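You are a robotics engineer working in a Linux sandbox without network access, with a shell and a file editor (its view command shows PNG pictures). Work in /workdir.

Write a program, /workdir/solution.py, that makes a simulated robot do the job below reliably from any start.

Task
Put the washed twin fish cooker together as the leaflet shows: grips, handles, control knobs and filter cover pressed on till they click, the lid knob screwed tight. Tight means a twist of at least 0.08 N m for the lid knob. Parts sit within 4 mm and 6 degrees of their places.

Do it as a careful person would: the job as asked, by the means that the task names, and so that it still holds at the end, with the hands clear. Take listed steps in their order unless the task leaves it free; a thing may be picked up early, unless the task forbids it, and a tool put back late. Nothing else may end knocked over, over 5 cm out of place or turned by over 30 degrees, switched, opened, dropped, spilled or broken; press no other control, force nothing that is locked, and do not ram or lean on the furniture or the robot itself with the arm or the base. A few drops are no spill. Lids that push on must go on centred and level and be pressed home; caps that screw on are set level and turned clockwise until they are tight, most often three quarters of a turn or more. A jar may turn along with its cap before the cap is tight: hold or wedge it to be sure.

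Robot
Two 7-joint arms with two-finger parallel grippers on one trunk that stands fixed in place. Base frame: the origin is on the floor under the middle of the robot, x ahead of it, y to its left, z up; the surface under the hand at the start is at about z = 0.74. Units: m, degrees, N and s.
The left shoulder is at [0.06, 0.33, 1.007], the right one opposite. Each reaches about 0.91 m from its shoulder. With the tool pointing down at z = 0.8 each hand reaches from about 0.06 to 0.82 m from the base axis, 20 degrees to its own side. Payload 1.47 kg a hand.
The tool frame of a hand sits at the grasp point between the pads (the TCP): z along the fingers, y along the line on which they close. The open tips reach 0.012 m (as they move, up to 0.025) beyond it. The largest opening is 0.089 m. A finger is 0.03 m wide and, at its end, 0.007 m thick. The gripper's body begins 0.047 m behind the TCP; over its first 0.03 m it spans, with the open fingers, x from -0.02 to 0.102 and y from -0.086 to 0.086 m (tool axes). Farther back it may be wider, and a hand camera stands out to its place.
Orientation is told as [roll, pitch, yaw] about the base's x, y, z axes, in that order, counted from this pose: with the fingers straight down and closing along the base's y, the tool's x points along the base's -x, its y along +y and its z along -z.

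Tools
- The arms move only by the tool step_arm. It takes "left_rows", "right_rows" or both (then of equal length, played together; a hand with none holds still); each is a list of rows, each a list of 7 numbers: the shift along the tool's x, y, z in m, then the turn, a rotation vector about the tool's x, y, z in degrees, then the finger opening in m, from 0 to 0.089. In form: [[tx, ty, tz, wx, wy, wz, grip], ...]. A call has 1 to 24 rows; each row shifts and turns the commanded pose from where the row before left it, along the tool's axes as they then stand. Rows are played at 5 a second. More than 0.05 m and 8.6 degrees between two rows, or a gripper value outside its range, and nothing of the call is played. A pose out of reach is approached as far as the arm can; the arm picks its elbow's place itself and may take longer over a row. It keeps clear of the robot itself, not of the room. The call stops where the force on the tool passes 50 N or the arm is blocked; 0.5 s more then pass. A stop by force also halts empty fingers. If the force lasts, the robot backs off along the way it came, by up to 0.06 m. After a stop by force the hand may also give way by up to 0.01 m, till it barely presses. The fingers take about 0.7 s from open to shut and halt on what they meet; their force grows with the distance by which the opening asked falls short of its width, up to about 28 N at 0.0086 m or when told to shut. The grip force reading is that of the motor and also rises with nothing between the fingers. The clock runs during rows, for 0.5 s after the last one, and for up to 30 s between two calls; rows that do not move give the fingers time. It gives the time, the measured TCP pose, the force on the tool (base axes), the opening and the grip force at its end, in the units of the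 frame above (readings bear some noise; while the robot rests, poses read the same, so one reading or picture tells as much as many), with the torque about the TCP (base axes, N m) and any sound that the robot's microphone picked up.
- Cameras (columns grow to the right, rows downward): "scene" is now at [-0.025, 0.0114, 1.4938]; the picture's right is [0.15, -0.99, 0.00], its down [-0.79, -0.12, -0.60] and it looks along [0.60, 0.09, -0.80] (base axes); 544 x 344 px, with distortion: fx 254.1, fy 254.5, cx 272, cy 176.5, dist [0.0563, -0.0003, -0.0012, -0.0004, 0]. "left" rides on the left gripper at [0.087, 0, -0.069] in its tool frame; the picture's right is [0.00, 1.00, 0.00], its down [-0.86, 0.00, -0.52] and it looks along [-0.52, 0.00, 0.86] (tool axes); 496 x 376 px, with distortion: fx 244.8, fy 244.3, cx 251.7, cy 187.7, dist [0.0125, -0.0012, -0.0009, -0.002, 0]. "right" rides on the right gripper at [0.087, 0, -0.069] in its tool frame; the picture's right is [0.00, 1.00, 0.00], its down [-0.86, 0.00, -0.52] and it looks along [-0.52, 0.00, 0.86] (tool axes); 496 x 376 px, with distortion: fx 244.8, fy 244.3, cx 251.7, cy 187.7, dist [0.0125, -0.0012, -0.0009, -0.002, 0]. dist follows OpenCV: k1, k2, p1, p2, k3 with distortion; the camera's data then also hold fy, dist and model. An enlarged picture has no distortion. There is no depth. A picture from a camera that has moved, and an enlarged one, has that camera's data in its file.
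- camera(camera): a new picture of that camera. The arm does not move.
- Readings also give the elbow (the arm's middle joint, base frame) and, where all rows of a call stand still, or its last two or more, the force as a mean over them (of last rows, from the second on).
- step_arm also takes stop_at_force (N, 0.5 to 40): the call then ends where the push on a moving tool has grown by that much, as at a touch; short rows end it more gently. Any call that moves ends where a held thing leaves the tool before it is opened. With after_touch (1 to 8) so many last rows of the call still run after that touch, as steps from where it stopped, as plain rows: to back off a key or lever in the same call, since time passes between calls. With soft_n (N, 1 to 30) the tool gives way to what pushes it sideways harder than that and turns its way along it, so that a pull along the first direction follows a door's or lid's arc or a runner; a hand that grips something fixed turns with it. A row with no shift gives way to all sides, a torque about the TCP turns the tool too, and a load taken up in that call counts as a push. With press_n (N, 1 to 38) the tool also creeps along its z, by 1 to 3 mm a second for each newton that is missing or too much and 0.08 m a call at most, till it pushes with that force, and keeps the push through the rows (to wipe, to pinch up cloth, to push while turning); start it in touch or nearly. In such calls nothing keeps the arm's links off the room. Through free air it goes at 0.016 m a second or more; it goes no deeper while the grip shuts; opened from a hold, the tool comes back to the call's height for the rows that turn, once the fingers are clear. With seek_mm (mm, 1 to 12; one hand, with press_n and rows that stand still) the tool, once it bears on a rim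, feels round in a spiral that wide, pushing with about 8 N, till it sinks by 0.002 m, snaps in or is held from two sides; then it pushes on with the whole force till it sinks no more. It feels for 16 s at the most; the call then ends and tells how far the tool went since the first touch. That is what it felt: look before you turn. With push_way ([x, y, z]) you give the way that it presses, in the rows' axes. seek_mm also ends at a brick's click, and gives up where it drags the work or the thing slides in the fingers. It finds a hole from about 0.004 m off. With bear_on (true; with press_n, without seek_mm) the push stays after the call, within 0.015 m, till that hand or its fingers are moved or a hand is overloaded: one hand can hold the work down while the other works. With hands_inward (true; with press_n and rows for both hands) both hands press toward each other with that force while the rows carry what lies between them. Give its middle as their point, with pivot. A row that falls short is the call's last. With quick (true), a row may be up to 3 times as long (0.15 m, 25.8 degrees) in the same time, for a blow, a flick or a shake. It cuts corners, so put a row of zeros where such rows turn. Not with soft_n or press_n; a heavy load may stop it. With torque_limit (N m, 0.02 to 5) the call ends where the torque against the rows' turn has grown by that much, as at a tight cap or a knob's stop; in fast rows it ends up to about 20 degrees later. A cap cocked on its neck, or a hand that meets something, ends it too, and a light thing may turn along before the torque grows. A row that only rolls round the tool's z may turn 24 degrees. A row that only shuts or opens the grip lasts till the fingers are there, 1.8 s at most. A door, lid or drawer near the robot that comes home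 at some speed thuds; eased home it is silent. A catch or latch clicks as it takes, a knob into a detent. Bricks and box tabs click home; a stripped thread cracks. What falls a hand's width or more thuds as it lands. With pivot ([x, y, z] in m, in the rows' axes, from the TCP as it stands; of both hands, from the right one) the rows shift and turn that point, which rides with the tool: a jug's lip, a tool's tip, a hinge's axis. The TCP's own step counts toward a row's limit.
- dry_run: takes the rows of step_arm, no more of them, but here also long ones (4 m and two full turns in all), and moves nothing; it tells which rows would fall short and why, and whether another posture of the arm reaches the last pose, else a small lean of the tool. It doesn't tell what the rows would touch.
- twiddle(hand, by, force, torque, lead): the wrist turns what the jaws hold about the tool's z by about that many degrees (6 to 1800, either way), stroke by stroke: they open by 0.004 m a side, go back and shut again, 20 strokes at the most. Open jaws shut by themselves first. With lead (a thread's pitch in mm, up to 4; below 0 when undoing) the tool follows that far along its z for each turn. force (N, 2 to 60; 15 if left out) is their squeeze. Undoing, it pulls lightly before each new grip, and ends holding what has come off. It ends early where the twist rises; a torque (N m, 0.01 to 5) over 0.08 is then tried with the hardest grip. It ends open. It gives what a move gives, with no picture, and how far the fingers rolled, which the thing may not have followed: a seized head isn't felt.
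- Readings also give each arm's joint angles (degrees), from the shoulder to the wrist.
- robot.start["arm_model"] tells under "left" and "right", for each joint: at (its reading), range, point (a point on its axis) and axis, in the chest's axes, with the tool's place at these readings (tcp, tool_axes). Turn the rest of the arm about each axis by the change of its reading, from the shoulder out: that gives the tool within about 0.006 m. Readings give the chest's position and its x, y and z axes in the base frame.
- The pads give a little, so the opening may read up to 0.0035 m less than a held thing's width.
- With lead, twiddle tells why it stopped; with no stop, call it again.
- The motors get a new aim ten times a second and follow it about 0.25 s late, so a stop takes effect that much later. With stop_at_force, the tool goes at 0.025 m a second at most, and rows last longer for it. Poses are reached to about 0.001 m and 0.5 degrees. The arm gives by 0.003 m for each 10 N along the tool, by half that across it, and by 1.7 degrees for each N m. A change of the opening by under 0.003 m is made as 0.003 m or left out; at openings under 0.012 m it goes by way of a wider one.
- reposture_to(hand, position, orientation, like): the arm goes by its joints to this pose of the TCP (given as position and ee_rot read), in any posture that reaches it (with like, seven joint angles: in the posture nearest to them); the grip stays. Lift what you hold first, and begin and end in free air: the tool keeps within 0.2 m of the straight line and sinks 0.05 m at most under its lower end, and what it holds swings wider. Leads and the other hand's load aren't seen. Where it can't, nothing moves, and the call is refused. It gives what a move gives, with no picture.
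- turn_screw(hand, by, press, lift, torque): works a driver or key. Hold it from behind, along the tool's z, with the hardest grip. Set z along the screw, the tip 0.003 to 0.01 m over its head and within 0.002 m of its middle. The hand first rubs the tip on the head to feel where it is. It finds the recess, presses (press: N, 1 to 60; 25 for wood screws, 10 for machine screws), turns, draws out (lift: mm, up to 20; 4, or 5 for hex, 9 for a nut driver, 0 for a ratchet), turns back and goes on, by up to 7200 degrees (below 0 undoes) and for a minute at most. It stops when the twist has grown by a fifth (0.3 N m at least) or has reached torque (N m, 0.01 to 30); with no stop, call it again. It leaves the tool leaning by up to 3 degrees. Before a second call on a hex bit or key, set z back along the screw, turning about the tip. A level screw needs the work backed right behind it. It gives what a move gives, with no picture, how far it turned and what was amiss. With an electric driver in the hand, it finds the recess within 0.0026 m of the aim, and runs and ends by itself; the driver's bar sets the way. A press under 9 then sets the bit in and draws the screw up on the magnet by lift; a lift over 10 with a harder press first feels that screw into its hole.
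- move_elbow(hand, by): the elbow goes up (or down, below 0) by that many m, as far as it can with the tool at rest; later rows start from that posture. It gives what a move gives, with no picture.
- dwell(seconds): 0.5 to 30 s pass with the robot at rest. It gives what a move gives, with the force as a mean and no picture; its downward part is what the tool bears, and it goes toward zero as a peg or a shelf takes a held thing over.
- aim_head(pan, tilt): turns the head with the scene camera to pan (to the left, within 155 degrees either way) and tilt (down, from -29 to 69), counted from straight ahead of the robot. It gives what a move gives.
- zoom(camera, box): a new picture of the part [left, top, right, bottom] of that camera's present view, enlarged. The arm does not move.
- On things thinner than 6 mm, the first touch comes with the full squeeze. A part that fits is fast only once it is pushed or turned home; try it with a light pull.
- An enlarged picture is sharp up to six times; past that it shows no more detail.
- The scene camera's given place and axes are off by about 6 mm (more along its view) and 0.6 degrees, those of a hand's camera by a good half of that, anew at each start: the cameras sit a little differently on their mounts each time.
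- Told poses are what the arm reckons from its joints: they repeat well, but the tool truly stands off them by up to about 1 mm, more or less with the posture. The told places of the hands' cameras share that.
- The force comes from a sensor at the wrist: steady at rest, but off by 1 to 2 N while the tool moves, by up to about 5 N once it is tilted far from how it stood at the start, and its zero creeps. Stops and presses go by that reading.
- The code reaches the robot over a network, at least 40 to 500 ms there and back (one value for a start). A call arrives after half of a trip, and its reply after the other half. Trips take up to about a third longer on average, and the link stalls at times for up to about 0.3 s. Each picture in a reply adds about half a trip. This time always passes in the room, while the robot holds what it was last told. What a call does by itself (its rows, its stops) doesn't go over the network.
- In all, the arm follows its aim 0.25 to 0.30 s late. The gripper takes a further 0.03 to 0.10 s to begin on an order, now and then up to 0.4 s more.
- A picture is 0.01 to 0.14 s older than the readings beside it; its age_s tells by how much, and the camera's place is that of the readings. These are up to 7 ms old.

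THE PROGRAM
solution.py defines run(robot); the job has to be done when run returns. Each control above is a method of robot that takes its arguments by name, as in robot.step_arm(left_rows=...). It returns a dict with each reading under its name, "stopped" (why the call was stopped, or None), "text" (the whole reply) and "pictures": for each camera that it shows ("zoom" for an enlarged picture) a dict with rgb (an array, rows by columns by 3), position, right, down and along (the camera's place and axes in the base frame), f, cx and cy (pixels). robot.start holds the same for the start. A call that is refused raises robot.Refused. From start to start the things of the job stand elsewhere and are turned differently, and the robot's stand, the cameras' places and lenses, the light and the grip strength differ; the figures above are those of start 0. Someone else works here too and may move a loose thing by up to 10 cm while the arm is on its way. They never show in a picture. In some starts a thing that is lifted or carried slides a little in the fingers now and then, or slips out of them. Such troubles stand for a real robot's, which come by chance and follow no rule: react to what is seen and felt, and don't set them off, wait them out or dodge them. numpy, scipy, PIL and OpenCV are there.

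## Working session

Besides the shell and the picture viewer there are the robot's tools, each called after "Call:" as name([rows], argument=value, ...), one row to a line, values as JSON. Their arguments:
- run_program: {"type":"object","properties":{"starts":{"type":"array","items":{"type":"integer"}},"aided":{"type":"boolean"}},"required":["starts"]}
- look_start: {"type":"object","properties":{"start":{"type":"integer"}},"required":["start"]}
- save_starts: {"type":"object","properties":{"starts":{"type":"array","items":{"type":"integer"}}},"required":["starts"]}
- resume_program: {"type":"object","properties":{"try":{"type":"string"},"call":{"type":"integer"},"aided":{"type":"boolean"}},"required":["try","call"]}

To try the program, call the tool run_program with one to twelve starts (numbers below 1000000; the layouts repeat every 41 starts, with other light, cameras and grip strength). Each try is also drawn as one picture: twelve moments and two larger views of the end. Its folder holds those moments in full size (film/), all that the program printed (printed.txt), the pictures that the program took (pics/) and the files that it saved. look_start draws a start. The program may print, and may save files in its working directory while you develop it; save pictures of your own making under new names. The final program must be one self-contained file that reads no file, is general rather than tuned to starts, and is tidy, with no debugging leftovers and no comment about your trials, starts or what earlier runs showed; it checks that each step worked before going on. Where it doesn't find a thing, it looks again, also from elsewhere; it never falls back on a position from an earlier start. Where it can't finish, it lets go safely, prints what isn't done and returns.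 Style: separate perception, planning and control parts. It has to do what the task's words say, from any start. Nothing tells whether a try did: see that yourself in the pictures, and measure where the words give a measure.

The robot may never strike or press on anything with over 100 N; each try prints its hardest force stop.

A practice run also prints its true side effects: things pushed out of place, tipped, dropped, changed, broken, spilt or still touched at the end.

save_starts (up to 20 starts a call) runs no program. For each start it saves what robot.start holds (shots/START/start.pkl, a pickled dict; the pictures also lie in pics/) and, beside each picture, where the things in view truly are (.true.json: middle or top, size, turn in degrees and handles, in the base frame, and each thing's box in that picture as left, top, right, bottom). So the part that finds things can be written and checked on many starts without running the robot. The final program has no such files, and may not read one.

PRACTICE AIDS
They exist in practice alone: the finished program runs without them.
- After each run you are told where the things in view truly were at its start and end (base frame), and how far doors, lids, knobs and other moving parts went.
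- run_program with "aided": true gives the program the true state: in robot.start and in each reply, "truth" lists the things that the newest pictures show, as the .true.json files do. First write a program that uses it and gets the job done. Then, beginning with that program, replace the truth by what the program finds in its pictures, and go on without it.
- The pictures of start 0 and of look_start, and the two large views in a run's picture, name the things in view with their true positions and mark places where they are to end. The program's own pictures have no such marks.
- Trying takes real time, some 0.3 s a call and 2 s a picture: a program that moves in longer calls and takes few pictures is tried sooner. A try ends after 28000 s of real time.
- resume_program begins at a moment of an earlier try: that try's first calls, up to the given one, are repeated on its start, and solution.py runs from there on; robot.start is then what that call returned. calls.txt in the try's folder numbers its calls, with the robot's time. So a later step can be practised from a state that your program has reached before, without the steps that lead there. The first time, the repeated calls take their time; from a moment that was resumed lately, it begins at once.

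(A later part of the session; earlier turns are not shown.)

```bash
cd /workdir && cat src/d_vision.py src/e_search.py
```

```text
# ======================================================================================
# Perception: finding the things in pictures and measuring their poses
# ======================================================================================


def camera_pose(picture):
    axes = Rotation.from_matrix(np.array([picture["right"], picture["down"], picture["along"]]).T)
    return pose(picture["position"], axes.as_matrix())


class Camera:
    """A camera whose pose on its carrier starts as told and is then calibrated."""

    def __init__(self, picture, carrier):
        self.pose = inverse(carrier) @ camera_pose(picture)
        self.f = picture["f"]
        self.size = np.array(picture["rgb"].shape[1::-1])
        self.centre = np.array([picture["cx"], picture["cy"]])

    def box_around(self, points, carrier):
        """The part of the picture to enlarge for these points; None if that would gain little."""
        local = apply(inverse(carrier @ self.pose), points)
        pixels = self.centre + self.f * local[:, :2] / np.maximum(local[:, 2:], 1e-3)
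        low, high = pixels.min(0), pixels.max(0)
        share = max(((high - low + 40) / self.size).max(), 0.25)
        if share > 0.8:
            return None
        corner = np.clip((low + high - share * self.size) / 2, 0, (1 - share) * self.size)
        return np.r_[corner, corner + share * self.size].round().astype(int).tolist()


class View:
    """A picture as a pinhole camera, with the (boxes, pose) of what was in its way."""

    def __init__(self, picture, camera, carrier, blockers=()):
        self.camera, self.carrier, self.blockers = camera, carrier, list(blockers)
        rgb = np.ascontiguousarray(picture["rgb"])
        self.f = picture["f"]
        self.centre = np.array([picture["cx"], picture["cy"]]) - 0.5
        self.size = np.array(rgb.shape[1::-1])
        self.pinhole = np.array([[self.f, 0, self.centre[0]], [0, self.f, self.centre[1]], [0, 0, 1]])
        self.whole = "dist" in picture
        if self.whole:
            lens = self.pinhole.copy()
            lens[1, 1] = picture.get("fy", self.f)
            maps = cv2.initUndistortRectifyMap(lens, np.array(picture["dist"], float), None, self.pinhole,
                                               rgb.shape[1::-1], cv2.CV_32FC1)
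            rgb = cv2.remap(rgb, *maps, cv2.INTER_CUBIC, borderMode=cv2.BORDER_REPLICATE)
        self.rgb = rgb
        self.smooth = cv2.GaussianBlur(np.sqrt(rgb.astype(np.float32) + 8) * 16, (0, 0), 0.8)
        self.white = np.percentile(rgb.mean(2), 85)
        self.place()

    def place(self, error=np.zeros(6)):
        self.pose = nudged(self.carrier @ self.camera.pose, error)
        self.eye = self.pose[:3, 3]

    def in_carrier(self):
        """The same view in its carrier's frame, with nothing in its way."""
        view = copy.copy(self)
        view.carrier, view.blockers = np.eye(4), []
        view.place()
        return view

    def project(self, points):
        """Pixels and depths of points."""
        local = (np.asarray(points) - self.eye) @ self.pose[:3, :3]
        depth = np.maximum(local[..., 2:], 1e-3)
        return self.centre + self.f * local[..., :2] / depth, depth[..., 0]

    def inside(self, pixels, margin=3):
        return ((pixels >= margin) & (pixels <= self.size - 1 - margin)).all(-1)

    def shows(self, points, others=()):
        """Which points are in the picture and behind nothing."""
        pixels, depths = self.project(points)
        result = self.inside(pixels) & (depths > 0.02)
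        for boxes, place in self.blockers + [(thing.boxes, thing.pose) for thing in others]:
            back = inverse(place)
            result[result] = ~hidden(apply(back, points[result]), apply(back, self.eye), boxes)
        return result

    def sample(self, image, pixels):
        pixels = pixels.astype(np.float32)
        return cv2.remap(image, pixels[..., 0], pixels[..., 1], cv2.INTER_LINEAR, borderMode=cv2.BORDER_REPLICATE)

    def gradient(self, pixels, normals):
        """How a shift in the room moves a point at unit depth along a direction of the picture."""
        slant = -((pixels - self.centre) * normals).sum(-1, keepdims=True)
        return np.concatenate([self.f * normals, slant], -1) @ self.pose[:3, :3].T


def hidden(points, eye, boxes, shrink=0.0):
    """Which points lie behind one of the boxes."""
    if not len(points):
        return np.zeros(0, bool)
    low, high = np.minimum(points.min(0), eye), np.maximum(points.max(0), eye)
    boxes = boxes[((boxes[:, 1] > low) & (boxes[:, 0] < high)).all(1)]
    inset = np.minimum(shrink, 0.4 * (boxes[:, 1] - boxes[:, 0]))
    slope = 1 / ((eye - points) + 1e-12)[:, None]
    a = (boxes[:, 0] + inset - points[:, None]) * slope
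    b = (boxes[:, 1] - inset - points[:, None]) * slope
    enter, leave = np.minimum(a, b).max(2), np.maximum(a, b).min(2)
    return ((enter < leave) & (leave > 0) & (enter < 1)).any(1)


def ramp(values, zero, one):
    return np.clip((values - zero) / (one - zero), 0, 1)


def colour_classes(rgb, white):
    """How well colours fit each of the named ones, from 0 to 1."""
    rgb = rgb.astype(np.float32) + 10
    light = rgb.mean(-1) / (white + 10)
    green, blue = rgb[..., 1] / rgb[..., 0], rgb[..., 2] / rgb[..., 0]
    plain = ramp(rgb.min(-1) / rgb.max(-1), 0.55, 0.75)
    return np.stack([ramp(light, 0.65, 0.45) * ramp(green, 0.5, 0.7),
                     ramp(light, 0.25, 0.4) * plain,
                     ramp(light, 0.65, 0.9) * plain,
                     ramp(green, 0.62, 0.48) * ramp(blue / green, 0.6, 0.75),
                     ramp(blue, 0.45, 0.32) * ramp(blue / green, 0.75, 0.6),
                     ramp(blue, 1.2, 1.45),
                     ramp(blue, 0.78, 0.68) * ramp(green, 0.6, 0.7)], -1).astype(np.float32)


def showing_edges(shape, eye):
    """The edge points that show from an eye in the shape's frame: rows, places, outward directions, shades."""
    to_eye = unit(eye - shape.rows[:, :3])
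    along, a, b = ((shape.rows[:, i:i + 3] * to_eye).sum(1) for i in (3, 6, 9))
    shown = ((a > 0) != (b > 0)) | ((shape.rows[:, 14] > 0) & (np.minimum(a, b) > 0.15))
    shown &= np.abs(along) < 0.97
    rows, inner = shape.rows[shown], (np.minimum(a, b) > 0)[shown, None]
    face_a, face_b = rows[:, 6:9], rows[:, 9:12]
    across = unit(np.cross(rows[:, 3:6], to_eye[shown]))
    across *= np.sign(dot(across, face_a + np.where(inner, -face_b, face_b)))
    points = rows[:, :3] + rows[:, 12:13] * np.where(inner, unit(face_a + face_b), across)
    shades = np.where((inner & (dot(face_a, face_b) < 0.9))[:, 0], 0, rows[:, 13])
    unrounded = rows[:, :3] + 1.42 * rows[:, 12:13] * unit(face_a + face_b)
    keep = ~hidden(unrounded + 0.4 * MM * across, eye, shape.boxes, 0.3 * MM)
    return rows[keep], points[keep], across[keep], shades[keep]


class Edges:
    """The edge points of a thing that a view should show."""

    def __init__(self, thing, view, others):
        self.thing, self.view, place = thing, view, thing.pose
        rows, points, across, shades = showing_edges(thing.kind.shape, apply(inverse(place), view.eye))
        keep = view.shows(apply(place, points), [other for other in others if other is not thing])
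        self.local, self.along, self.across, self.shades = points[keep], rows[keep, 3:6], across[keep], shades[keep]

    def measure(self, reach):
        """Looks across each point for the picture's edge, within the reach.

        Returns the points, their gradients, the edges' offsets and how much each is to be trusted.
        """
        view, place = self.view, self.thing.pose
        points = apply(place, self.local)
        pixels, depths = view.project(points)
        along, outward = (view.project(apply(place, self.local + 1e-4 * way))[0] - pixels
                          for way in (self.along, self.across))
        along = unit(along)
        normals = along[:, ::-1] * (1, -1)
        normals *= np.sign(dot(normals, outward))
        scale = view.f / depths
        reaches = np.clip(reach * scale, 1.6, 40)[:, None]
        steps = np.arange(-np.ceil(reaches.max()) - 2, np.ceil(reaches.max()) + 3)
        line = pixels[:, None] + steps[:, None] * normals[:, None]
        colours = np.array([view.sample(view.smooth, line + k * along[:, None]) for k in (-1.5, 0, 1.5)])
        before, on, after = colours - colours.mean(3, keepdims=True) * (self.shades == SHINY)[:, None, None]
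        profile = (before + on + after) / 3
        slope, askew = (profile[:, 2:] - profile[:, :-2]) / 2, (after - before)[:, 1:-1] / 3
        strength = np.sqrt((slope ** 2).mean(2))
        straight = ramp(np.sqrt((askew ** 2).mean(2)) / (strength + 1e-3), 0.8, 0.35)[:, 1:-1]
        strength *= np.where(slope.mean(2) * self.shades[:, None] < -0.3 * strength, 0.2, 1.0)
        left, middle, right, steps = strength[:, :-2], strength[:, 1:-1], strength[:, 2:], steps[2:-2]
        near = steps / reaches
        merit = np.sqrt(middle) * np.exp(-0.7 * near ** 2) * straight
        merit *= (middle >= left) & (middle > right) & (np.abs(near) <= 1)
        best = (np.arange(len(merit)), merit.argmax(1))
        bend = np.minimum(left[best] - 2 * middle[best] + right[best], -1e-6)
        offsets = steps[best[1]] + np.clip((left[best] - right[best]) / (2 * bend), -0.5, 0.5)
        trust = (merit[best] > 0) * straight[best] * ramp(middle[best], 0.8, 3.5)
        trust *= ramp((offsets / reaches[:, 0]) ** 2, 1, 0) ** 2
        noise = 3 * np.hypot(0.5, 0.3 * MM * scale)
        return points, view.gradient(pixels, normals) / (depths * noise)[:, None], offsets / noise, trust


def doubt(across, up, tilt, spin):
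    """How far a pose may be off: sideways and up in mm, in tilt and spin in degrees. As an information matrix."""
    return np.diag(np.r_[np.array([across, across, up]) * MM, np.radians([tilt, tilt, spin])] ** -2.0)


def doubt_at_pads(place, tool, width, shifts, turns):
    """The doubt of a pose, given in mm and degrees along the tool's axes for the point between the pads."""
    pads = apply(tool, (0, 0, tip_reach(width) - 0.008)) - place[:3, 3]
    to_tool = block_diag(tool[:3, :3].T, tool[:3, :3].T)
    to_tool[:3, 3:] = tool[:3, :3].T @ np.cross(np.eye(3), pads).T
    return to_tool.T @ np.diag(np.r_[np.array(shifts) * MM, np.radians(turns)] ** -2.0) @ to_tool


VAST, WIDE, NARROW = (12, 10, 8, 6, 4, 3, 2, 1.5, 1), (6, 5, 4, 3, 2, 1.5, 1, 1), (2.5, 2, 1.5, 1, 1)


def fit(doubts, views, things, reaches):
    """Moves the keys of doubts till the edges of the things meet those in the views.

    A key is a camera, or a thing that moves with what is fixed to it. Returns the share of each thing's edges that was found.
    """
    columns = {item: np.arange(6 * i, 6 * i + 6) for i, item in enumerate([*doubts, *views])}
    prior = block_diag(*doubts.values(), *[doubt(0.5, 0.5, 0.07, 0.07)] * len(views))
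    starts, state = {item: item.pose for item in doubts}, np.zeros(len(prior))
    movers = [item for item in doubts if isinstance(item, Thing)]
    for number, reach in enumerate(reaches):
        if number % 3 == 0:
            sights = [(bearer, Edges(rider, view, things)) for rider in dict.fromkeys([*movers, *things])
                      if (bearer := rider.borne_by(movers, True)) for view in views]
            sights = [(thing, edges) for thing, edges in sights if len(edges.local) > 3]
        matrix, vector, found = prior.copy(), -prior @ state, {thing: [np.zeros(4)] for thing in movers}
        for thing, edges in sights:
            view = edges.view
            points, gradients, offsets, trust = edges.measure(reach * MM)
            by_view = -np.c_[gradients, np.cross(points - view.eye, gradients)]
            blocks = {thing: np.c_[gradients, np.cross(points - thing.pose[:3, 3], gradients)], view: by_view}
            if view.camera in doubts:
                blocks[view.camera] = (by_view.reshape(-1, 3) @ view.carrier[:3, :3]).reshape(-1, 6)
            jacobian, index = np.hstack(list(blocks.values())), np.concatenate([columns[item] for item in blocks])
            matrix[np.ix_(index, index)] += jacobian.T @ (jacobian * trust[:, None])
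            vector[index] += jacobian.T @ (offsets * trust)
            found[thing].append(trust)
        state += np.linalg.solve(matrix, vector)
        for item in doubts:
            item.pose = nudged(starts[item], state[columns[item]])
        for view in views:
            view.place(state[columns[view]])
    for view in views:
        view.place()
    return {thing: np.concatenate(trusts).mean() for thing, trusts in found.items()}


def fit_best(thing, guesses, views, things):
    """Fits a thing from each guess (pose, doubt, reaches, handicap) and keeps the best. Returns its share found."""
    results = []
    for thing.pose, its_doubt, reaches, handicap in guesses:
        share = fit({thing: its_doubt}, views, things, reaches)[thing]
        results.append((share * (1 - handicap), share, thing.pose))
    _, share, thing.pose = max(results, key=lambda result: result[0])
    return share


def beside(place, distance=4 * MM, count=4):
    """Poses a little to each side, from which a fit can get past a like edge next to the right one."""
    return [place @ pose((*shift, 0)) for shift in circle(distance, count=count)]


def calibrate_on_fingers(camera, views):
    """Finds where a hand's camera sits from the open fingers in its views."""
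    fingers, views = Thing(FINGERS, np.eye(4)), [view.in_carrier() for view in views]
    doubts = {fingers: doubt(0.01, 0.01, 0.01, 0.01), camera: doubt(4, 4, 0.3, 0.3)}
    told, results = camera.pose, []
    for shift in (0, -5, 5):
        camera.pose = shifted(told, (shift * MM, 0, 0))
        for view in views:
            view.place()
        results.append((fit(doubts, views, [], VAST)[fingers], camera.pose))
    camera.pose = max(results, key=lambda result: result[0])[1]


def colour_match(thing, views, things):
    """How well the thing's spots show their colours, from 0 to 1."""
    shape, matches = thing.kind.shape, [np.full(1, 0.5)]
    if not len(shape.spots):
        return 1.0
    points = apply(thing.pose, shape.spots)
    for view in views:
        classes = colour_classes(view.sample(view.rgb, view.project(points)[0][None])[0], view.white)
        shown = view.shows(points, [other for other in things if other is not thing])
        matches.append(classes[shown, shape.colours[shown]])
    return np.concatenate(matches).mean()


class Chart:
    """Views laid onto level planes over a patch of the room and averaged, for matching outlines seen from above."""

    def __init__(self, views, low, high, cell):
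        self.views, self.low, self.cell = views, np.array(low, float), cell
        self.shape = tuple(fft.next_fast_len(int(n)) for n in (np.array(high) - low) / cell)
        self.features = [self._features(view) for view in views]
        self.spectra = {}

    def _features(self, view):
        """For each pixel the doubled heading of its edge and its colour classes, times its weight, and the weight."""
< truncated lines 295-297 >
...der in ((1, 0), (0, 1))], -1) / 8
        energy = (slopes ** 2).sum(-1)
        level = unit(view.gradient(np.indices(view.size).T[:, :, None], slopes)[..., :2]) @ (1, 1j)
        edges = (level ** 2 * energy).mean(2) / (energy.mean(2) + max(0.7, 4 * np.median(energy)))
        weight = np.zeros(view.size[::-1], np.float32)
        weight[3:-3, 3:-3] = 1
        for boxes, place in view.blockers:
            for pixels, depths in zip(*view.project(apply(place, corners(boxes)))):
                if depths.min() > 0.01:
                    cv2.fillConvexPoly(weight, cv2.convexHull(pixels.astype(np.int32)), 0)
        rays = unit(np.dstack([np.indices(view.size).T - view.centre, np.full_like(weight, view.f)]))
        weight = cv2.erode(weight, np.ones((7, 7))) * np.maximum(-rays @ view.pose[2, :3], 0) ** 3
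        layers = np.dstack([2.5 * edges.real, 2.5 * edges.imag, colour_classes(view.rgb, view.white), np.ones_like(weight)])
        return cv2.GaussianBlur((layers * weight[..., None]).astype(np.float32), (0, 0), 0.8 * cell)

    def level(self, z):
        """The mean features on the plane at that height: edges first, then the colour classes."""
        total = 0
        for view, features in zip(self.views, self.features):
            to_room = np.array([[0, self.cell, self.low[0]], [self.cell, 0, self.low[1]], [0, 0, z]])
            to_room[:, 2] -= view.eye
            warp = view.pinhole @ view.pose[:3, :3].T @ to_room
            total = total + cv2.warpPerspective(features, warp, self.shape[::-1], flags=cv2.INTER_LINEAR | cv2.WARP_INVERSE_MAP)
        mean = total[..., :-1] / (total[..., -1:] + 0.1)
        return [mean[..., 0] + 1j * mean[..., 1], *mean[..., 2:].transpose(2, 0, 1)]

    def matches(self, kind, rest, floor):
        """The poses of a kind of thing that lies in a given way at a given height, the likeliest first."""
        points, weights, layers = template(kind.shape, rest)
        heights = MAT_TOP + np.round((points[:, 2] + floor - MAT_TOP) / (8 * MM)) * 8 * MM
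        radius = np.linalg.norm(points[:, :2], axis=1).max()
        span = kind.yaws or (0, kind.period if abs(rest[2, 2]) > 0.99 else 360)
        yaws = np.arange(*span, min(np.degrees(1.7 * self.cell / radius), 12))
        best, best_yaw = np.full(self.shape, -np.inf), np.zeros(self.shape)
        for yaw in yaws:
            spin = np.exp(1j * np.radians(yaw))
            cells = points[:, :2] @ (1, 1j) * spin / self.cell
            cells = np.round([cells.real, cells.imag]).astype(int) % np.array(self.shape)[:, None]
            spectrum = 0
            for z, layer in set(zip(heights, layers)):
                chosen = (heights == z) & (layers == layer)
                stamp = np.zeros(self.shape, np.complex64)
                np.add.at(stamp, tuple(cells[:, chosen]), weights[chosen] * (1 if layer else spin ** 2))
                if (z, layer) not in self.spectra:
                    self.spectra[z, layer] = fft.fft2(self.level(z)[layer])
                spectrum = spectrum + self.spectra[z, layer] * fft.fft2(stamp).conj()
            score = fft.ifft2(spectrum).real
            best_yaw[score > best], best = yaw, np.maximum(best, score)
        peaks = np.argwhere(best == cv2.dilate(best, np.ones((7, 7))))
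        peaks = peaks[np.argsort(-best[tuple(peaks.T)])[:60]]
        return [flat(*(self.low + peak * self.cell), floor, best_yaw[tuple(peak)]) @ rest for peak in peaks]


def resting(kind, angle):
    """The pose of a thing that lies turned about its x axis, with its lowest point at height 0."""
    rotation = turn((1, 0, 0), angle)
    return pose(-UP * (corners(kind.shape.boxes) @ rotation[2]).min(), rotation)


def template(shape, rest):
    """The edge points and spots that show from above, their weights and their layers in a chart."""
    points, weights = [], []
    for eye in itertools.product((-0.08, 0.08), (-0.08, 0.08), (0.6,)):
        rows, local = showing_edges(shape, apply(inverse(rest), eye))[:2]
        points.append(apply(rest, local))
        weights.append(-((rows[:, 3:6] @ rest[:2, :3].T @ (1, 1j)) ** 2))
    points, weights = np.vstack(points), np.concatenate(weights)
    bands = np.round(points[:, 2] / 0.015).astype(int)
    keep = np.bincount(bands - bands.min(), np.abs(weights))[bands - bands.min()] > 0.015 * np.abs(weights).sum()
    points, weights = points[keep], weights[keep] / np.abs(weights[keep]).sum()
    spots = np.full(len(shape.spots), 0.5 / max(len(shape.spots), 1))
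    return (np.vstack([points, apply(rest, shape.spots)]), np.r_[weights, spots],
            np.r_[np.zeros(len(points), int), 1 + shape.colours])


def best_views(thing, views, count):
    """The views that show the thing largest, one for each place of a camera."""
    def size(view):
        return view.shows(thing.corners).mean() * view.f / np.linalg.norm(thing.middle - view.eye)
    chosen = []
    for view in sorted(views, key=size, reverse=True):
        if len(chosen) < count and size(view) > 0 and all(np.linalg.norm(view.eye - v.eye) > 0.01 for v in chosen):
            chosen.append(view)
    return chosen


def turn_to_pointer(knob, views, things):
    """Turns a knob's pose to the line on its top."""
    angles = np.arange(0, 360, 2)
    sines, cosines = np.sin(np.radians(angles)), np.cos(np.radians(angles))
    local = np.array([np.c_[r * sines, -r * cosines, np.full(len(angles), 17.2)] for r in range(5, 12)])
    points, total = apply(knob.pose, local * MM), np.zeros(len(angles))
    for view in views:
        colours = view.sample(view.smooth, view.project(points)[0])
        sides = [np.roll(colours, steps, 1) - colours for steps in (-11, 11)]
        ridge = np.sqrt(np.maximum(sides[0] * sides[1], 0)).mean(2)
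        shown = view.shows(points.reshape(-1, 3), [thing for thing in things if thing is not knob])
        total += np.median(ridge * shown.reshape(ridge.shape), 0)
    total = sum(np.roll(total, steps) for steps in range(-3, 4))
    line = Thing(POINTER, knob.pose @ flat(0, 0, 0, angles[total.argmax()]))
    fit({line: doubt(1, 0.1, 0.1, 12)}, views, [], (1.5, 1, 1, 0.7))
    knob.pose = knob.pose @ flat(0, 0, 0, yaw_of(inverse(knob.pose) @ line.pose))


class Scene:
    """What is known about the room: the parts, and the fixtures that are to be left alone."""

    SHOWS, LIKELY, SURE = 0.22, 0.3, 0.45

    def __init__(self):
        self.parts, self.fixtures = [], []

    def all(self, kind):
        return [thing for thing in self.parts + self.fixtures if thing.kind is kind]

    def on_table(self, points, margin=0.0):
        table = self.all(TABLE)[0]
        return (np.abs(apply(inverse(table.pose), points)[..., :2]) < table.boxes[0, 1, :2] - margin).all(-1)

    def mat_depths(self, points):
        """How far inside the rim of a mat the points lie. Off the mats that is negative."""
        depths = [(mat.boxes[0, 1, :2] - np.abs(apply(inverse(mat.pose), points)[..., :2])).min(-1)
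                  for mat in self.all(WIDE_MAT) + self.all(NARROW_MAT)]
        return np.max(depths + [np.full(points.shape[:-1], -1.0)], 0)

    def vacant(self, thing):
        """Whether a thing that seems to be seen is over the table, and not where another is known to be."""
        if thing.kind is TABLE:
            return True
        peers = self.all(thing.kind) if thing.kind.fixed else self.parts
        bodies = [(other.hull if other.kind is thing.kind else other.boxes, other.pose) for other in peers + self.all(LEAFLET)]
        core = np.linspace((*thing.middle[:2], thing.corners[:, 2].min() + 2 * MM), thing.middle, 4)
        return self.on_table(thing.middle) and not (bodies and Space(bodies).distance(core).min() < 0)

    def score(self, thing, support, views):
        """How well a thing matches the views. None can reach into the table."""
        possible = thing.kind.fixed or ramp(thing.corners[:, 2].min(), TABLE_TOP - 0.012, TABLE_TOP - 0.005)
        return possible * support * (0.3 + 0.7 * colour_match(thing, views, self.parts))

    def sight(self, kind, chart, views):
        """The best match for a kind of thing that isn't known yet, and its score."""
        best, size = (None, 0.0), np.ptp(kind.shape.boxes[..., :2])
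        for angle, floor in itertools.product(kind.rests, kind.floors):
            guesses = (Thing(kind, place) for place in chart.matches(kind, resting(kind, angle), floor))
            for thing in itertools.islice(filter(self.vacant, guesses), 4 if size > 0.1 else 8):
                close = best_views(thing, views, 4)
                if kind.fixed:
                    support = fit({thing: doubt(15, 0.3, 0.05, 3)}, close, self.parts, (14, 12, 9, 6, 4, 3))
                else:
                    support = fit({thing: doubt(6, 6, np.degrees(0.008 / size), 8)}, close, self.parts, (8, *WIDE[:-1]))
                score = self.score(thing, support[thing], close)
                if score > best[1] and self.vacant(thing):
                    best = thing, score
        return best

    def find(self, kinds, views, low, high, cell):
        """Looks in the views for those things of the kinds that aren't known yet."""
        chart = Chart([view for view in views if view.whole], low, high, cell)
        for kind in kinds:
            for _ in range(kind.count - len(self.all(kind))):
                thing, score = self.sight(kind, chart, views)
                if score > (0.1 if kind.fixed else self.LIKELY):
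                    (self.fixtures if kind.fixed else self.parts).append(thing)

    def lies(self, thing):
        """The ways in which a thing may lie where it is, on a mat, off it or on its rim: (pose, doubt, handicap)."""
        def grounded(place, floor):
            return raised(place, floor - apply(place, corners(thing.boxes))[..., 2].min())

        level, middle = thing.kind.at_rest(thing.pose), thing.middle
        points = apply(level, corners(thing.boxes).reshape(-1, 3))
        depths = self.mat_depths(points[points[:, 2] < points[:, 2].min() + 4 * MM])
        result = [(grounded(level, MAT_TOP), doubt(4, 0.2, 0.1, 6), 0.3 * (depths.max() < -5 * MM)),
                  (grounded(level, TABLE_TOP), doubt(4, 0.2, 0.1, 6), 0.3 * (depths.max() > 5 * MM))]
        if depths.max() > -5 * MM and self.mat_depths(middle) < 5 * MM:
            inward = self.mat_depths(middle + MM * np.eye(3)) - self.mat_depths(middle)
            lean = min(np.degrees(np.arctan2(MAT_TOP - TABLE_TOP, -depths.min())), 30)
            result += [(grounded(place, TABLE_TOP), doubt(4, 0.7, 0.4 * lean, 6), 0.06)
                       for place in (thing.pose, about(middle, turn(np.cross(inward, UP), lean)) @ level)]
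        return result

    def measure(self, thing, views, reaches=WIDE):
        """Refines the pose of a loose thing. Returns how well it matches the views."""
        free = doubt(4, 3, np.degrees(0.005 / np.ptp(thing.boxes[..., :2])), 6)
        fit({thing: free}, views, self.parts, reaches)
        guesses = [(place, its_doubt, reaches, handicap) for place, its_doubt, handicap in self.lies(thing)]
        fit_best(thing, guesses + [(thing.pose, free, NARROW, 0.35)], views, self.parts)
        sliding = doubt(3, 0.1, 0.1, 2)
        guesses = [(place, sliding, NARROW, 0.02) for place in beside(thing.pose)]
        share = fit_best(thing, guesses + [(thing.pose, sliding, NARROW, 0)], views, self.parts)
        if thing.kind.pointer and thing.pose[2, 2] > 0.5:
            turn_to_pointer(thing, views, self.parts)
            share = fit({thing: doubt(1, 0.2, 0.1, 0.1)}, views, self.parts, NARROW)[thing]
        return self.score(thing, share, views)

    def calibrate(self, views):
        """Fits the cameras of the views, which are known to see their fingers right, along with the parts."""
        for reaches in (WIDE, NARROW):
            doubts = {view.camera: doubt_at_pads(view.camera.pose, np.eye(4), WIDEST, (0.4, 0.4, 0.4), (0.4, 0.4, 0.4))
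                      for view in views}
            for part in self.parts:
                self.measure(part, best_views(part, views, 4), reaches)
                if alike(part.pose, part.kind.at_rest(part.pose), MM, 0.5):
                    doubts[part] = doubt(4, 0.3, 0.1, 3)
            fit(doubts, views, self.parts, reaches)

    def survey_table(self, views):
        """Measures the table, and with it the walls, from near by."""
        table = self.all(TABLE)[0]
        places = [table.pose, *beside(table.pose, 0.01), *beside(table.pose, 0.025, 8)]
        fit_best(table, [(place, doubt(25, 0.3, 0.05, 2), (20, 14, 10, 7, 5, 4, 3), 0) for place in places], views, self.parts)

    def refind(self, thing, views, radius):
        """Measures a thing, and looks around it in case that it has been moved. Returns how well it matches."""
        score, everything = self.measure(thing, views), self.parts
        riders = [part for part in self.parts if part.borne_by([thing])]
        size = np.ptp(thing.boxes[..., :2])
        chart = Chart([view for view in views if view.whole], thing.middle[:2] - radius - size,
                      thing.middle[:2] + radius + size, 3 * MM if size + radius > 0.2 else 2 * MM)
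        self.parts = [part for part in everything if part not in riders]
        rival, rival_score = self.sight(merged(thing, riders) if len(riders) > 1 else thing.kind, chart, views)
        self.parts = everything
        if rival_score > max(score + 0.1, self.LIKELY):
            thing.pose = rival.pose
            score = self.measure(thing, views)
        return score

    def gauge(self, thing, views):
        """Refines the pose of the cooker or of a part in it, which may have been pushed. Tells whether it shows."""
        before, height = thing.pose, (thing.base.pose @ thing.seat)[2, 3] if thing.base else TABLE_TOP
        place, play = flat(*before[:2, 3], height, yaw_of(before)), (0.1, 0.03)
        guesses = [(guess, doubt(4, *play, 2), WIDE, 0.08) for guess in (place, *beside(place))]
        shows = fit_best(thing, guesses + [(place, doubt(1, *play, 0.4), NARROW, 0)], views, self.parts) > self.SHOWS
        if not shows:
            thing.pose = before
        elif thing.kind.pointer:
            turn_to_pointer(thing, views, self.parts)
        return shows

    def gauge_load(self, hand, views):
        """Checks whether what a hand holds has slid or turned between the pads. Returns its share found."""
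        load = hand.load
        firm = doubt_at_pads(load.pose, hand.pose, hand.width, (0.1, 0.1, 0.1), (0.1, 0.1, 0.1))
        loose = doubt_at_pads(load.pose, hand.pose, hand.width, (3, 0.5, 3), (1, 5, 1))
        guesses = [(load.pose, firm, NARROW, 0), (load.pose, loose, WIDE, 0.2), (load.pose, loose, VAST, 0.25)]
        share = fit_best(load, guesses, views, self.parts)
        if load.kind.pointer and load.pose[2, 2] > 0.5:
            turn_to_pointer(load, views[-1:], self.parts)
        return share
```

```bash
cd /workdir && cat src/g_plan.py
```

```text
@dataclass
class Leg:
    """A stretch of a route: tool poses and postures, gone through by rows or in a swing of the joints."""
    tools: np.ndarray
    joints: np.ndarray
    swing: bool = False


class Router:
    """Finds routes for a hand with a given opening and load, which is (boxes, pose in the tool's frame)."""

    MARGIN, TIGHT, ELBOW_MARGIN = 0.014, 0.002, 0.012
    SWING_HEIGHT, CEILING = 1.02, 1.16

    def __init__(self, arm, space, opening, load=None):
        self.arm, self.space, self.boxes, self.load = arm, space, gripper_boxes(opening), load
        self.pivot = apply(load[1], corners(load[0])).mean((0, 1)) if load else np.zeros(3)

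    def clearance(self, tools, enough):
        result = self.space.clearance(tools, self.boxes, enough)
        return np.minimum(result, self.space.clearance(tools @ self.load[1], self.load[0], enough)) if self.load else result

    def elbow_room(self, joints):
        return self.space.distance(self.arm.balls(joints)).min(1) - Arm.BALL

    def footing(self, joints):
        """The room that is left if the elbow strays: where the upper arm stands upright, rows may take it either way."""
        room = self.space.distance(self.arm.balls(joints)[:, :4]).min(1) - Arm.BALL
        return (room - 0.12 * ramp(np.abs(joints[..., 1]), 16, 8)).min()

    def _passable(self, joints, start):
        """Whether the arm keeps its limits and its distance, or at least gets no nearer to anything than it is."""
        room = min(self.ELBOW_MARGIN, self.elbow_room(start)[0] - 2 * MM)
        return (self.arm.allows(joints) | ~self.arm.allows(start)).all() and self.elbow_room(joints).min() >= room

    def _glide(self, joints, tools, margin):
        if self.clearance(tools, max(margin, 0) + MM).min() < margin:
            return None
        postures = self.arm.track(joints, tools)
        arrives = gap(self.arm.tools(postures[-1])[0], tools[-1])[0] < 3 * MM
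        safe = self._passable(postures, joints) and self.footing(postures) >= min(0, self.footing(joints) - 0.01)
        return Leg(tools, postures) if arrives and safe else None

    def _chain(self, joints, stretches):
        legs = []
        for tools, margin in stretches:
            leg = self._glide(legs[-1].joints[-1] if legs else joints, tools, margin)
            if leg is None:
                return None
            legs.append(leg)
        return legs

    def _margin_at(self, tool):
        return min(self.clearance(tool, self.MARGIN)[0] - 0.5 * MM, self.TIGHT)

    def reachable(self, tools, *ends):
        spare = min(0.012, *self.arm.solve(np.array(ends))[1]) - 1e-4
        return self.arm.within_reach(tools, self.pivot, spare)

    def straight(self, joints, start, goal):
        tools = np.array([*self.reachable(between(start, goal), start, goal)[:-1], goal])
        return self._chain(joints, [(tools, min(self._margin_at(start), self._margin_at(goal)))])

    def _lift(self, start, goal, height, inset=0.0):
        """The tops over start and goal, and the stretches up from the one and down to the other.

        An inset moves the tops toward the robot's middle, away from the wall.
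        """
        tops, ways = [], []
        for end in (start, goal):
            rise = max(height - end[2, 3], 0)
            knee = raised(end, min(rise, 0.07))
            tops.append(shifted(raised(end, rise), (0, -np.sign(end[1, 3]) * inset * (rise > 0.1), 0)))
            ways.append(np.array([end, *self.reachable([*between(end, knee), *between(knee, tops[-1])], start, goal)]))
        return tops, (ways[0][1:], self._margin_at(start)), (ways[1][::-1], self._margin_at(goal))

    def by_rows(self, joints, start, goal):
        """Up, across as low as it is safe, and down."""
        for height in np.arange(min(max(start[2, 3] + 0.02, goal[2, 3]), self.CEILING - MM), self.CEILING, 0.015):
            tops, up, down = self._lift(start, goal, height)
            across = self.reachable(self.arm.arc(*tops), start, goal)
            if self.clearance(across, self.MARGIN).min() >= self.MARGIN:
                return self._chain(joints, [up, (across, self.TIGHT), down])
        return None

    def _swing(self, start, goal):
        joints = np.linspace(start, goal, int(np.abs(goal - start).max() / 4) + 2)
        tools = self.arm.tools(joints)
        gaps = self.clearance(tools, 2 * self.MARGIN)
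        least = max(min(gaps[0], gaps[-1]) - 3 * MM, min(self.TIGHT, gaps[0] - MM))
        clear = gaps.min() >= least and self._passable(joints, start)
        return Leg(tools, joints, True) if clear else None

    def by_swing(self, joints, start, goal):
        """Up, over by the joints, which sets the posture anew, and down."""
        for rise, inset in ((0, 0), (0, 0.12), (0.07, 0)):
            _, up, down = self._lift(start, goal, self.SWING_HEIGHT + rise, inset)
            first = self._chain(joints, [up])
            if first is None:
                continue
            risen = first[0].joints[-1]
            for swivel in self.arm.swivels:
                posture = self.arm.solve(down[0][0], swivel)[0][0]
                last = self.arm.allows(posture) and self.footing(posture) >= 0 and self._chain(posture, [down])
                if not last:
                    continue
                vias = [np.r_[via[:6], (risen[6] + posture[6]) / 2] for via in self.arm.vias]
                for stops in [[risen, posture]] + [[risen, via, posture] for via in vias]:
                    swings = [self._swing(a, b) for a, b in itertools.pairwise(stops)]
                    if all(swings):
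                        swings[-1].tools[-1] = down[0][0]
                        return first + swings + last
        return None

    def route(self, joints, start, goal):
        """The legs from start to goal, or None. The last leg comes down from above the goal."""
        distance, angle = gap(start, goal)
        sideways = np.linalg.norm((start - goal)[:2, 3])
        ways = [self.by_rows, self.by_swing] if self.load or distance < 0.1 else [self.by_swing, self.by_rows]
        if angle < 45 and sideways < 0.01 + 0.8 * abs(start[2, 3] - goal[2, 3]) and sideways < 0.08:
            ways.insert(0, self.straight)
        return next(filter(None, (way(joints, start, goal) for way in ways)), None)

    def detour(self, joints, start, goal):
        """A route that begins with a step out of a tight place, or None."""
        ways = [-start[:3, 2], *(np.r_[way, rise] for rise in (0.4, 0) for way in circle(1, count=8))]
        for distance, way in itertools.product((0.03, 0.08), ways):
            aside = shifted(start, distance * unit(way))
            first = self._chain(joints, [(between(start, aside, 0.01), self._margin_at(start))])
            rest = first and self.route(first[-1].joints[-1], aside, goal)
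            if rest:
                return first + rest
        return None


@dataclass(eq=False)
class Grasp:
    """The tool's pose in a thing's frame. Askew pads don't lie flat on its faces."""
    hold: np.ndarray
    width: float
    cost: float
    pinch: Pinch
    askew: bool

    @property
    def seated(self):
        """The hold when the thing is in its seat."""
        return rolled_holds(self)[-1] if self.pinch.slant else self.hold


@functools.cache
def grasps_of(kind):
    """All the ways to take a kind of thing by its pinches."""
    result, itself = [], Space([(kind.shape.boxes, np.eye(4))])
    for pinch in kind.pinches:
        frame = flat(*np.array(pinch.centre) * MM, pinch.yaw) @ pose(rotation=turn((1, 0, 0), pinch.slant))
        xs, zs = np.meshgrid(np.linspace(-0.45, 0.45, 7) * pinch.length, np.linspace(-0.48, 0.48, 20) * pinch.height)
        pitches = (0,) if pinch.slant else (-5, 5, *range(-180, 180, 10))
        for roll in (0,) if pinch.slant or pinch.length < 10 else (0, -12, 12):
            width = (pinch.width + pinch.height * np.sin(np.radians(abs(roll)))) * MM
            found = []
            for pitch, flip in itertools.product(pitches, (0, 180)):
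                sine, cosine = np.sin(np.radians(pitch)), np.cos(np.radians(pitch))
                aside, ahead = xs * cosine - zs * sine, -xs * sine - zs * cosine
                tool = frame @ pose(rotation=turn((0, 1, 0), pitch) @ turn((1, 0, 0), roll) @ turn(UP, flip)) @ DOWN
                for bite in [7] if pinch.slant else np.arange(-12, max(ahead.max() + 2, 7), 2):
                    covered = ((np.abs(aside) < 15) & (ahead < bite)).mean()
                    if covered > max(0.25, 4 / pinch.height):
                        cost = 3 * (1 - covered) + 1.5 * bool(roll) + 0.02 * np.linalg.norm(
                            np.subtract(pinch.centre, kind.pinches[0].centre)[:2]) * (not pinch.slant)
                        found.append(Grasp(tool @ pose((0, 0, bite * MM - tip_reach(width))), width, cost, pinch, bool(roll)))
            gaps = itself.clearance([grasp.hold for grasp in found], gripper_boxes(width + 4 * MM), 2 * MM)
            result += [grasp for grasp, room in zip(found, gaps) if room > 1.2 * MM or pinch.slant]
    return result


def about_flange(grasp, angle):
    """A turn about the edge of the flange that a slanted pinch holds, which lowers the far side."""
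    side = np.sign(grasp.pinch.centre[1])
    return about(np.array([0, side * 103, 98]) * MM, turn((1, 0, 0), side * angle))


def rolled_holds(grasp):
    """The holds that the tool passes through as it rolls a slanted pinch upright."""
    return np.array([about_flange(grasp, angle) @ grasp.hold for angle in np.linspace(0, abs(grasp.pinch.slant), 6)])


@dataclass
class Transfer:
    """A plan to take a thing with a hand and to set it down in a place, or to pass it to the other hand."""
    hand: object
    grasp: Grasp
    opening: float
    place: np.ndarray
    final: bool = False
    taken_by: Grasp = None


class Planner:
    """Chooses hands, grasps and places from what is known of the scene."""

    HOVER = 0.045
    BERTH = np.array([[-0.015], [0.015]])

    def __init__(self, scene, hands):
        self.scene, self.hands = scene, hands

    def other(self, hand):
        return self.hands[self.hands[0] is hand]

    def bodies(self, hand, without=None, parked=True):
        """What is in a hand's way, with the other arm parked or as it is. The helping hand gives the cooker a berth."""
        shunned = [] if hand is self.hands[0] else self.scene.all(HOUSING)
        result = [(thing.boxes + self.BERTH * bool(thing.borne_by(shunned)), thing.pose)
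                  for thing in self.scene.parts + self.scene.fixtures if not thing.borne_by([without])]
        result += [(np.array([[(-0.06, -0.06, -0.4), (0.06, 0.06, 0.07)]]), pose(each.arm.shoulder)) for each in self.hands]
        other = self.other(hand)
        joints = other.arm.solve(other.home)[0] if parked else other.joints
        balls = other.arm.balls(joints)[0]
        return result + [(np.stack([balls - 0.05, balls + 0.05], 1), np.eye(4)),
                         (gripper_boxes(other.width), other.home if parked else other.pose)]

    def router(self, hand):
        load = hand.load and (hand.load.boxes, hand.load.offset)
        return Router(hand.arm, Space(self.bodies(hand, hand.load, False)), hand.width, load)

    def rate(self, hand, thing, place, grasps, rise=0.01, holds=None):
        """What each grasp costs with the thing in a place (inf if it won't do), and the best opening for it."""
        tools = place @ np.reshape([grasp.hold for grasp in grasps] if holds is None else holds, (-1, 4, 4))
        costs, openings = np.full(len(grasps), np.inf), np.zeros(len(grasps))
        tilts = np.degrees(np.arccos(np.clip(-tools[:, 2, 2], -1, 1)))
        usable = np.flatnonzero(tilts < 76)
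        if not len(usable):
            return costs, openings
        lifted = tools[usable].copy()
        lifted[:, 2, 3] += rise
        joints, slacks = hand.arm.solve(lifted)
        costs[usable] = np.where(hand.arm.allows(joints) & (slacks > 3 * MM), (tilts[usable] / 30) ** 2
                                 + ramp(slacks, 0.02, 0) + 1.5 * ramp(np.abs(joints[:, 6]), 120, 167), np.inf)
        bodies = self.bodies(hand, thing)
        around, with_thing = Space(bodies), Space(bodies + [(thing.boxes, place)])
        widths = np.array([grasp.width for grasp in grasps])
        for width in set(widths):
            group = np.flatnonzero(np.isfinite(costs) & (widths == width))
            if len(group):
                shut = around.clearance(tools[group], gripper_boxes(width), 3 * MM)
                costs[group] += np.where(shut > 1.2 * MM, ramp(shut, 3 * MM, 0) * 2, np.inf)
            group = group[np.isfinite(costs[group])]
            if len(group):
                choices = np.unique(np.minimum(width + np.array([5, 8, 13, 22]) * MM, WIDEST))
                way_in = tools[group, None] @ np.array([pose((0, 0, -back)) for back in (0, 0.02, *[self.HOVER] * 3)])
                way_in[..., 2, 3] += (0, 0, 0, 0.035, 0.08)
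                gaps = np.array([with_thing.clearance(way_in, gripper_boxes(opening), 6 * MM).reshape(-1, 5).min(1)
                                 for opening in choices])
                best = (np.minimum(gaps, 3 * MM) + 0.3 * gaps + 0.01 * choices[:, None]).argmax(0)
                room, openings[group] = gaps[best, np.arange(len(group))], choices[best]
                costs[group] += np.where(room > 1.2 * MM, ramp(room, 3 * MM, 0) * 2
                                         + ramp(openings[group] - width, 13 * MM, 3 * MM), np.inf)
        usable = np.flatnonzero(np.isfinite(costs))
        if len(usable):
            room = around.distance(hand.arm.balls(hand.arm.solve(tools[usable])[0])).min(1) - Arm.BALL
            costs[usable] += np.where(room > Router.ELBOW_MARGIN, ramp(room, 0.04, 0), np.inf)
        return costs, openings

    def picks(self, hand, thing, grasps):
        """The grasps that can take the thing where it lies, as (cost, grasp, opening), the best first."""
        costs, openings = self.rate(hand, thing, thing.pose, grasps)
        costs = costs + [grasp.cost + thing.failures(grasp) for grasp in grasps]
        return [(costs[i], grasps[i], openings[i]) for i in np.argsort(costs) if np.isfinite(costs[i])]

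    def seatings(self, thing, step, seat):
        """The ways in which the assembling hand can set the thing on its seat, as (cost, grasp, place)."""
        grasps = [grasp for grasp in grasps_of(thing.kind) if not grasp.askew
                  and (step.joint == RESTS or grasp.pinch.centre == thing.kind.pinches[0].centre)
                  and (step.joint != SCREWS or grasp.hold[2, 2] < -0.999)]
        holds = [grasp.seated for grasp in grasps]
        hand, result = self.hands[0], []
        for yaw in np.arange(0, 360, max(thing.kind.period, 60)):
            place = raised(seat, step.drop * MM) @ flat(0, 0, 0, yaw)
            costs = self.rate(hand, thing, place, grasps, step.hover, holds)[0]
            if thing.kind is POT:
                costs += self.rate(hand, thing, raised(place, step.hover), grasps, 0.07)[0] / 4
            result += [(cost, grasp, place) for cost, grasp in zip(costs, grasps) if np.isfinite(cost)]
        return sorted(result, key=lambda way: way[0] + way[1].cost)

    def regrip(self, things):
        """The best way for the assembling hand to grip one of the mounted things, as (thing, hold, opening), or None."""
        ways = []
        for thing in things:
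            grasps = [grasp for grasp in grasps_of(thing.kind) if not grasp.askew]
            costs, openings = self.rate(self.hands[0], thing, thing.pose, grasps, holds=[grasp.seated for grasp in grasps])
            costs += [grasp.cost for grasp in grasps]
            best = costs.argmin()
            ways.append((costs[best], thing, grasps[best].seated, min(openings[best], grasps[best].width + 0.012)))
        cost, *way = min(ways, key=lambda way: way[0])
        return way if np.isfinite(cost) else None

    def can_carry(self, hand, thing, grasp, place):
        """Whether there are routes to the thing and, with it, on to the place."""
        space, start = Space(self.bodies(hand, thing)), thing.pose @ grasp.hold
        router = Router(hand.arm, space, grasp.width, (thing.boxes, inverse(grasp.hold)))
        if thing.base is hand:
            return router.route(hand.joints, start, place @ grasp.hold)
        hover = start @ pose((0, 0, -self.HOVER))
        legs = Router(hand.arm, Space(self.bodies(hand)), min(grasp.width + 0.022, WIDEST)).route(
            hand.arm.solve(hand.home)[0][0], hand.home, hover)
        return legs and router.route(hand.arm.track(legs[-1].joints[-1], between(hover, start))[-1], start, place @ grasp.hold)

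    def direct(self, thing, step, seatings, choosy):
        """A transfer by the assembling hand from where the thing lies to its seat. A choosy one shuns awkward grasps."""
        hand, limit = self.hands[0], 1.5 * seatings[0][0] + seatings[0][1].cost + (3 if choosy else np.inf)
        picks = {grasp: (cost, opening) for cost, grasp, opening in self.picks(hand, thing, list({way[1]: 0 for way in seatings}))}
        ways = [(picks[grasp][0] + 1.5 * cost, grasp, place) for cost, grasp, place in seatings if grasp in picks]
        for cost, grasp, place in sorted(ways, key=lambda way: way[0])[:12]:
            if cost < limit and self.can_carry(hand, thing, grasp, raised(place, step.hover)):
                return Transfer(hand, grasp, picks[grasp][1], place, final=True)
        return None

    def spots(self, hand, thing, rest):
        """Free places on the table within the reach of this hand and the assembling one, the best first."""
        reaches = [self.hands[0].arm.shoulder[:2], hand.arm.shoulder[:2]]
        grid = [point for point in itertools.product(np.arange(0.2, 0.76, 0.025), np.arange(-0.4, 0.9, 0.025))
                if all(0.26 < np.linalg.norm(point - shoulder) < 0.7 for shoulder in reaches)]
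        places = np.array([flat(x, y, MAT_TOP, 0) for x, y in grid])[:, None] @ np.array(
            [flat(0, 0, 0, yaw) for yaw in range(0, 360, 30)])
        points = apply(rest, corners(thing.boxes).reshape(-1, 3))
        places, outline = places.reshape(-1, 4, 4), np.array([[points.min(0), points.max(0)]])
        standing = Space([(other.boxes, other.pose) for other in self.scene.parts + self.scene.fixtures
                          if not other.borne_by([thing]) and other.corners[:, 2].max() > MAT_TOP + 4 * MM])
        room = standing.clearance(places, outline, 0.05)
        feet = corners(outline)[0] @ places[:, :3, :3].transpose(0, 2, 1) + places[:, None, :3, 3]
        free = (room > 0.012) & self.scene.on_table(feet, 0.015).all(1)
        places, room = places[free], room[free]
        if not len(places):
            return places
        depths = self.scene.mat_depths(np.linspace(feet[free, ::2], feet[free, ::2][:, (1, 3, 0, 2)], 6))
        even = (depths.min((0, 2)) > 0.01) | (depths.max((0, 2)) < -0.01)
        places[:, 2, 3] = np.where(depths.max((0, 2)) > 0, MAT_TOP, TABLE_TOP)
        places = places @ rest
        costs = (3 * np.linalg.norm(places[:, :2, 3] - thing.middle[:2], axis=1) + 2 * ramp(room, 0.05, 0.01)
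                 + ~even * 0.15 / np.ptp(outline[..., :2]) - 0.08 * (places[:, :3, :3] * thing.pose[:3, :3]).sum((1, 2))
                 + sum(2 * ramp(np.linalg.norm(places[:, :2, 3] - shoulder, axis=1), 0.58, 0.7) for shoulder in reaches))
        return places[np.argsort(costs)]

    def staging(self, hand, thing, picks, rest, onward, leads_on=lambda: True):
        """A transfer that lays the thing down in the given rest where the assembling hand has an onward grasp."""
        picks = [pick for pick in picks if (rest @ pick[1].hold)[2, 2] < -0.3][:80]
        grasps, tries = [pick[1] for pick in picks], 0
        for place in self.spots(hand, thing, rest)[:500] if picks else ():
            costs = self.rate(hand, thing, place, grasps)[0] + [pick[0] for pick in picks]
            if not np.isfinite(costs.min()) or self.rate(self.hands[0], thing, place, onward)[0].min() > 2.5:
                continue
            _, grasp, opening = picks[costs.argmin()]
            if self.can_carry(hand, thing, grasp, raised(place, 0.02)):
                with thing.supposed_at(place):
                    if leads_on():
                        return Transfer(hand, grasp, opening, place)
            tries += 1
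            if tries > 25:
                break
        return None

    def standing(self, hand, thing, picks, step, seatings):
        """A transfer that stands the thing upright where the assembling hand can take it to its seat."""
        return self.staging(hand, thing, picks, np.eye(4), list({way[1]: 0 for way in seatings})[:30],
                            lambda: self.direct(thing, step, seatings, True))

    def shifting(self, hand, thing, picks):
        """A transfer that lays a toppled thing where it can be taken from its top."""
        rest = pose(-UP * (corners(thing.boxes) @ thing.pose[2, :3]).min(), thing.pose[:3, :3])
        onward = [grasp for grasp in grasps_of(thing.kind) if grasp.hold[2, 2] < -0.75 and (rest @ grasp.hold)[2, 2] < -0.7]
        return self.staging(hand, thing, picks, rest, onward) if onward and tilt_of(rest) > 30 else None

    def passing(self, giver, thing, picks):
        """A transfer that holds an overturned thing out to the other hand, which takes it from its top."""
        taker = self.other(giver)
        takes = sorted((grasp for grasp in grasps_of(thing.kind) if grasp.hold[2, 2] < -0.98 and not grasp.askew),
                       key=lambda grasp: grasp.cost + 40 * grasp.hold[2, 2])
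        across = unit(taker.arm.shoulder - giver.arm.shoulder)
        meeting = (giver.arm.shoulder + taker.arm.shoulder) / 2 + (0.42, 0, 0.07)
        for _, grasp, opening in picks[:30]:
            giving = Space([(gripper_boxes(width), grasp.hold) for width in (grasp.width, grasp.width + 0.012)])
            fitting = [take for take in takes if min(giving.clearance(take.hold, gripper_boxes(width), 4 * MM)[0]
                                                     for width in (take.width, take.width + 0.012)) > 3 * MM]
            for take, spin in itertools.product(fitting[:4], range(0, 360, 30)):
                line = unit(grasp.hold[:3, 2] - take.hold[:3, 2])
                rotation = turn(across, spin) @ Rotation.align_vectors([across], [line])[0].as_matrix()
                place = pose(meeting, rotation)
                if all(self.can_pose(hand, thing, place @ hold @ pose((0, 0, -back)))
                       for hand, hold in ((giver, grasp.hold), (taker, take.hold)) for back in (0, 0.1)):
                    if self.can_carry(giver, thing, grasp, place):
                        return Transfer(giver, grasp, opening, place, taken_by=take)
        return None

    def can_pose(self, hand, thing, tool):
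        joints, slack = hand.arm.solve(tool)
        router = Router(hand.arm, Space(self.bodies(hand, thing)), WIDEST)
        return (slack[0] > 0.02 and hand.arm.allows(joints)[0] and abs(joints[0, 6]) < 130
                and router.clearance(tool, 0.03)[0] > 0.025 and router.elbow_room(joints)[0] > 0.025)

    def transfer(self, thing, step, seat, choosy):
        """The next transfer that brings the thing to its seat, or nearer to it."""
        seatings = self.seatings(thing, step, seat)
        if not seatings:
            raise Setback(f"the seat of the {thing.kind.name} is out of reach")
        plan = None if choosy and tilt_of(thing.pose) > 5 else self.direct(thing, step, seatings, choosy)
        if plan:
            return plan
        options = [(hand, picks) for hand in self.hands if (picks := self.picks(hand, thing, grasps_of(thing.kind)))]
        options.sort(key=lambda option: option[1][0][0])
        for hand, picks in options:
            plan = plan or self.standing(hand, thing, picks, step, seatings)
        plan = plan or self.direct(thing, step, seatings, False)
        for way, (hand, picks) in itertools.product((self.shifting, self.passing), options):
            plan = plan or way(hand, thing, picks)
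        if plan is None:
            raise Setback(f"no hand can take the {thing.kind.name} where it lies")
        return plan
```

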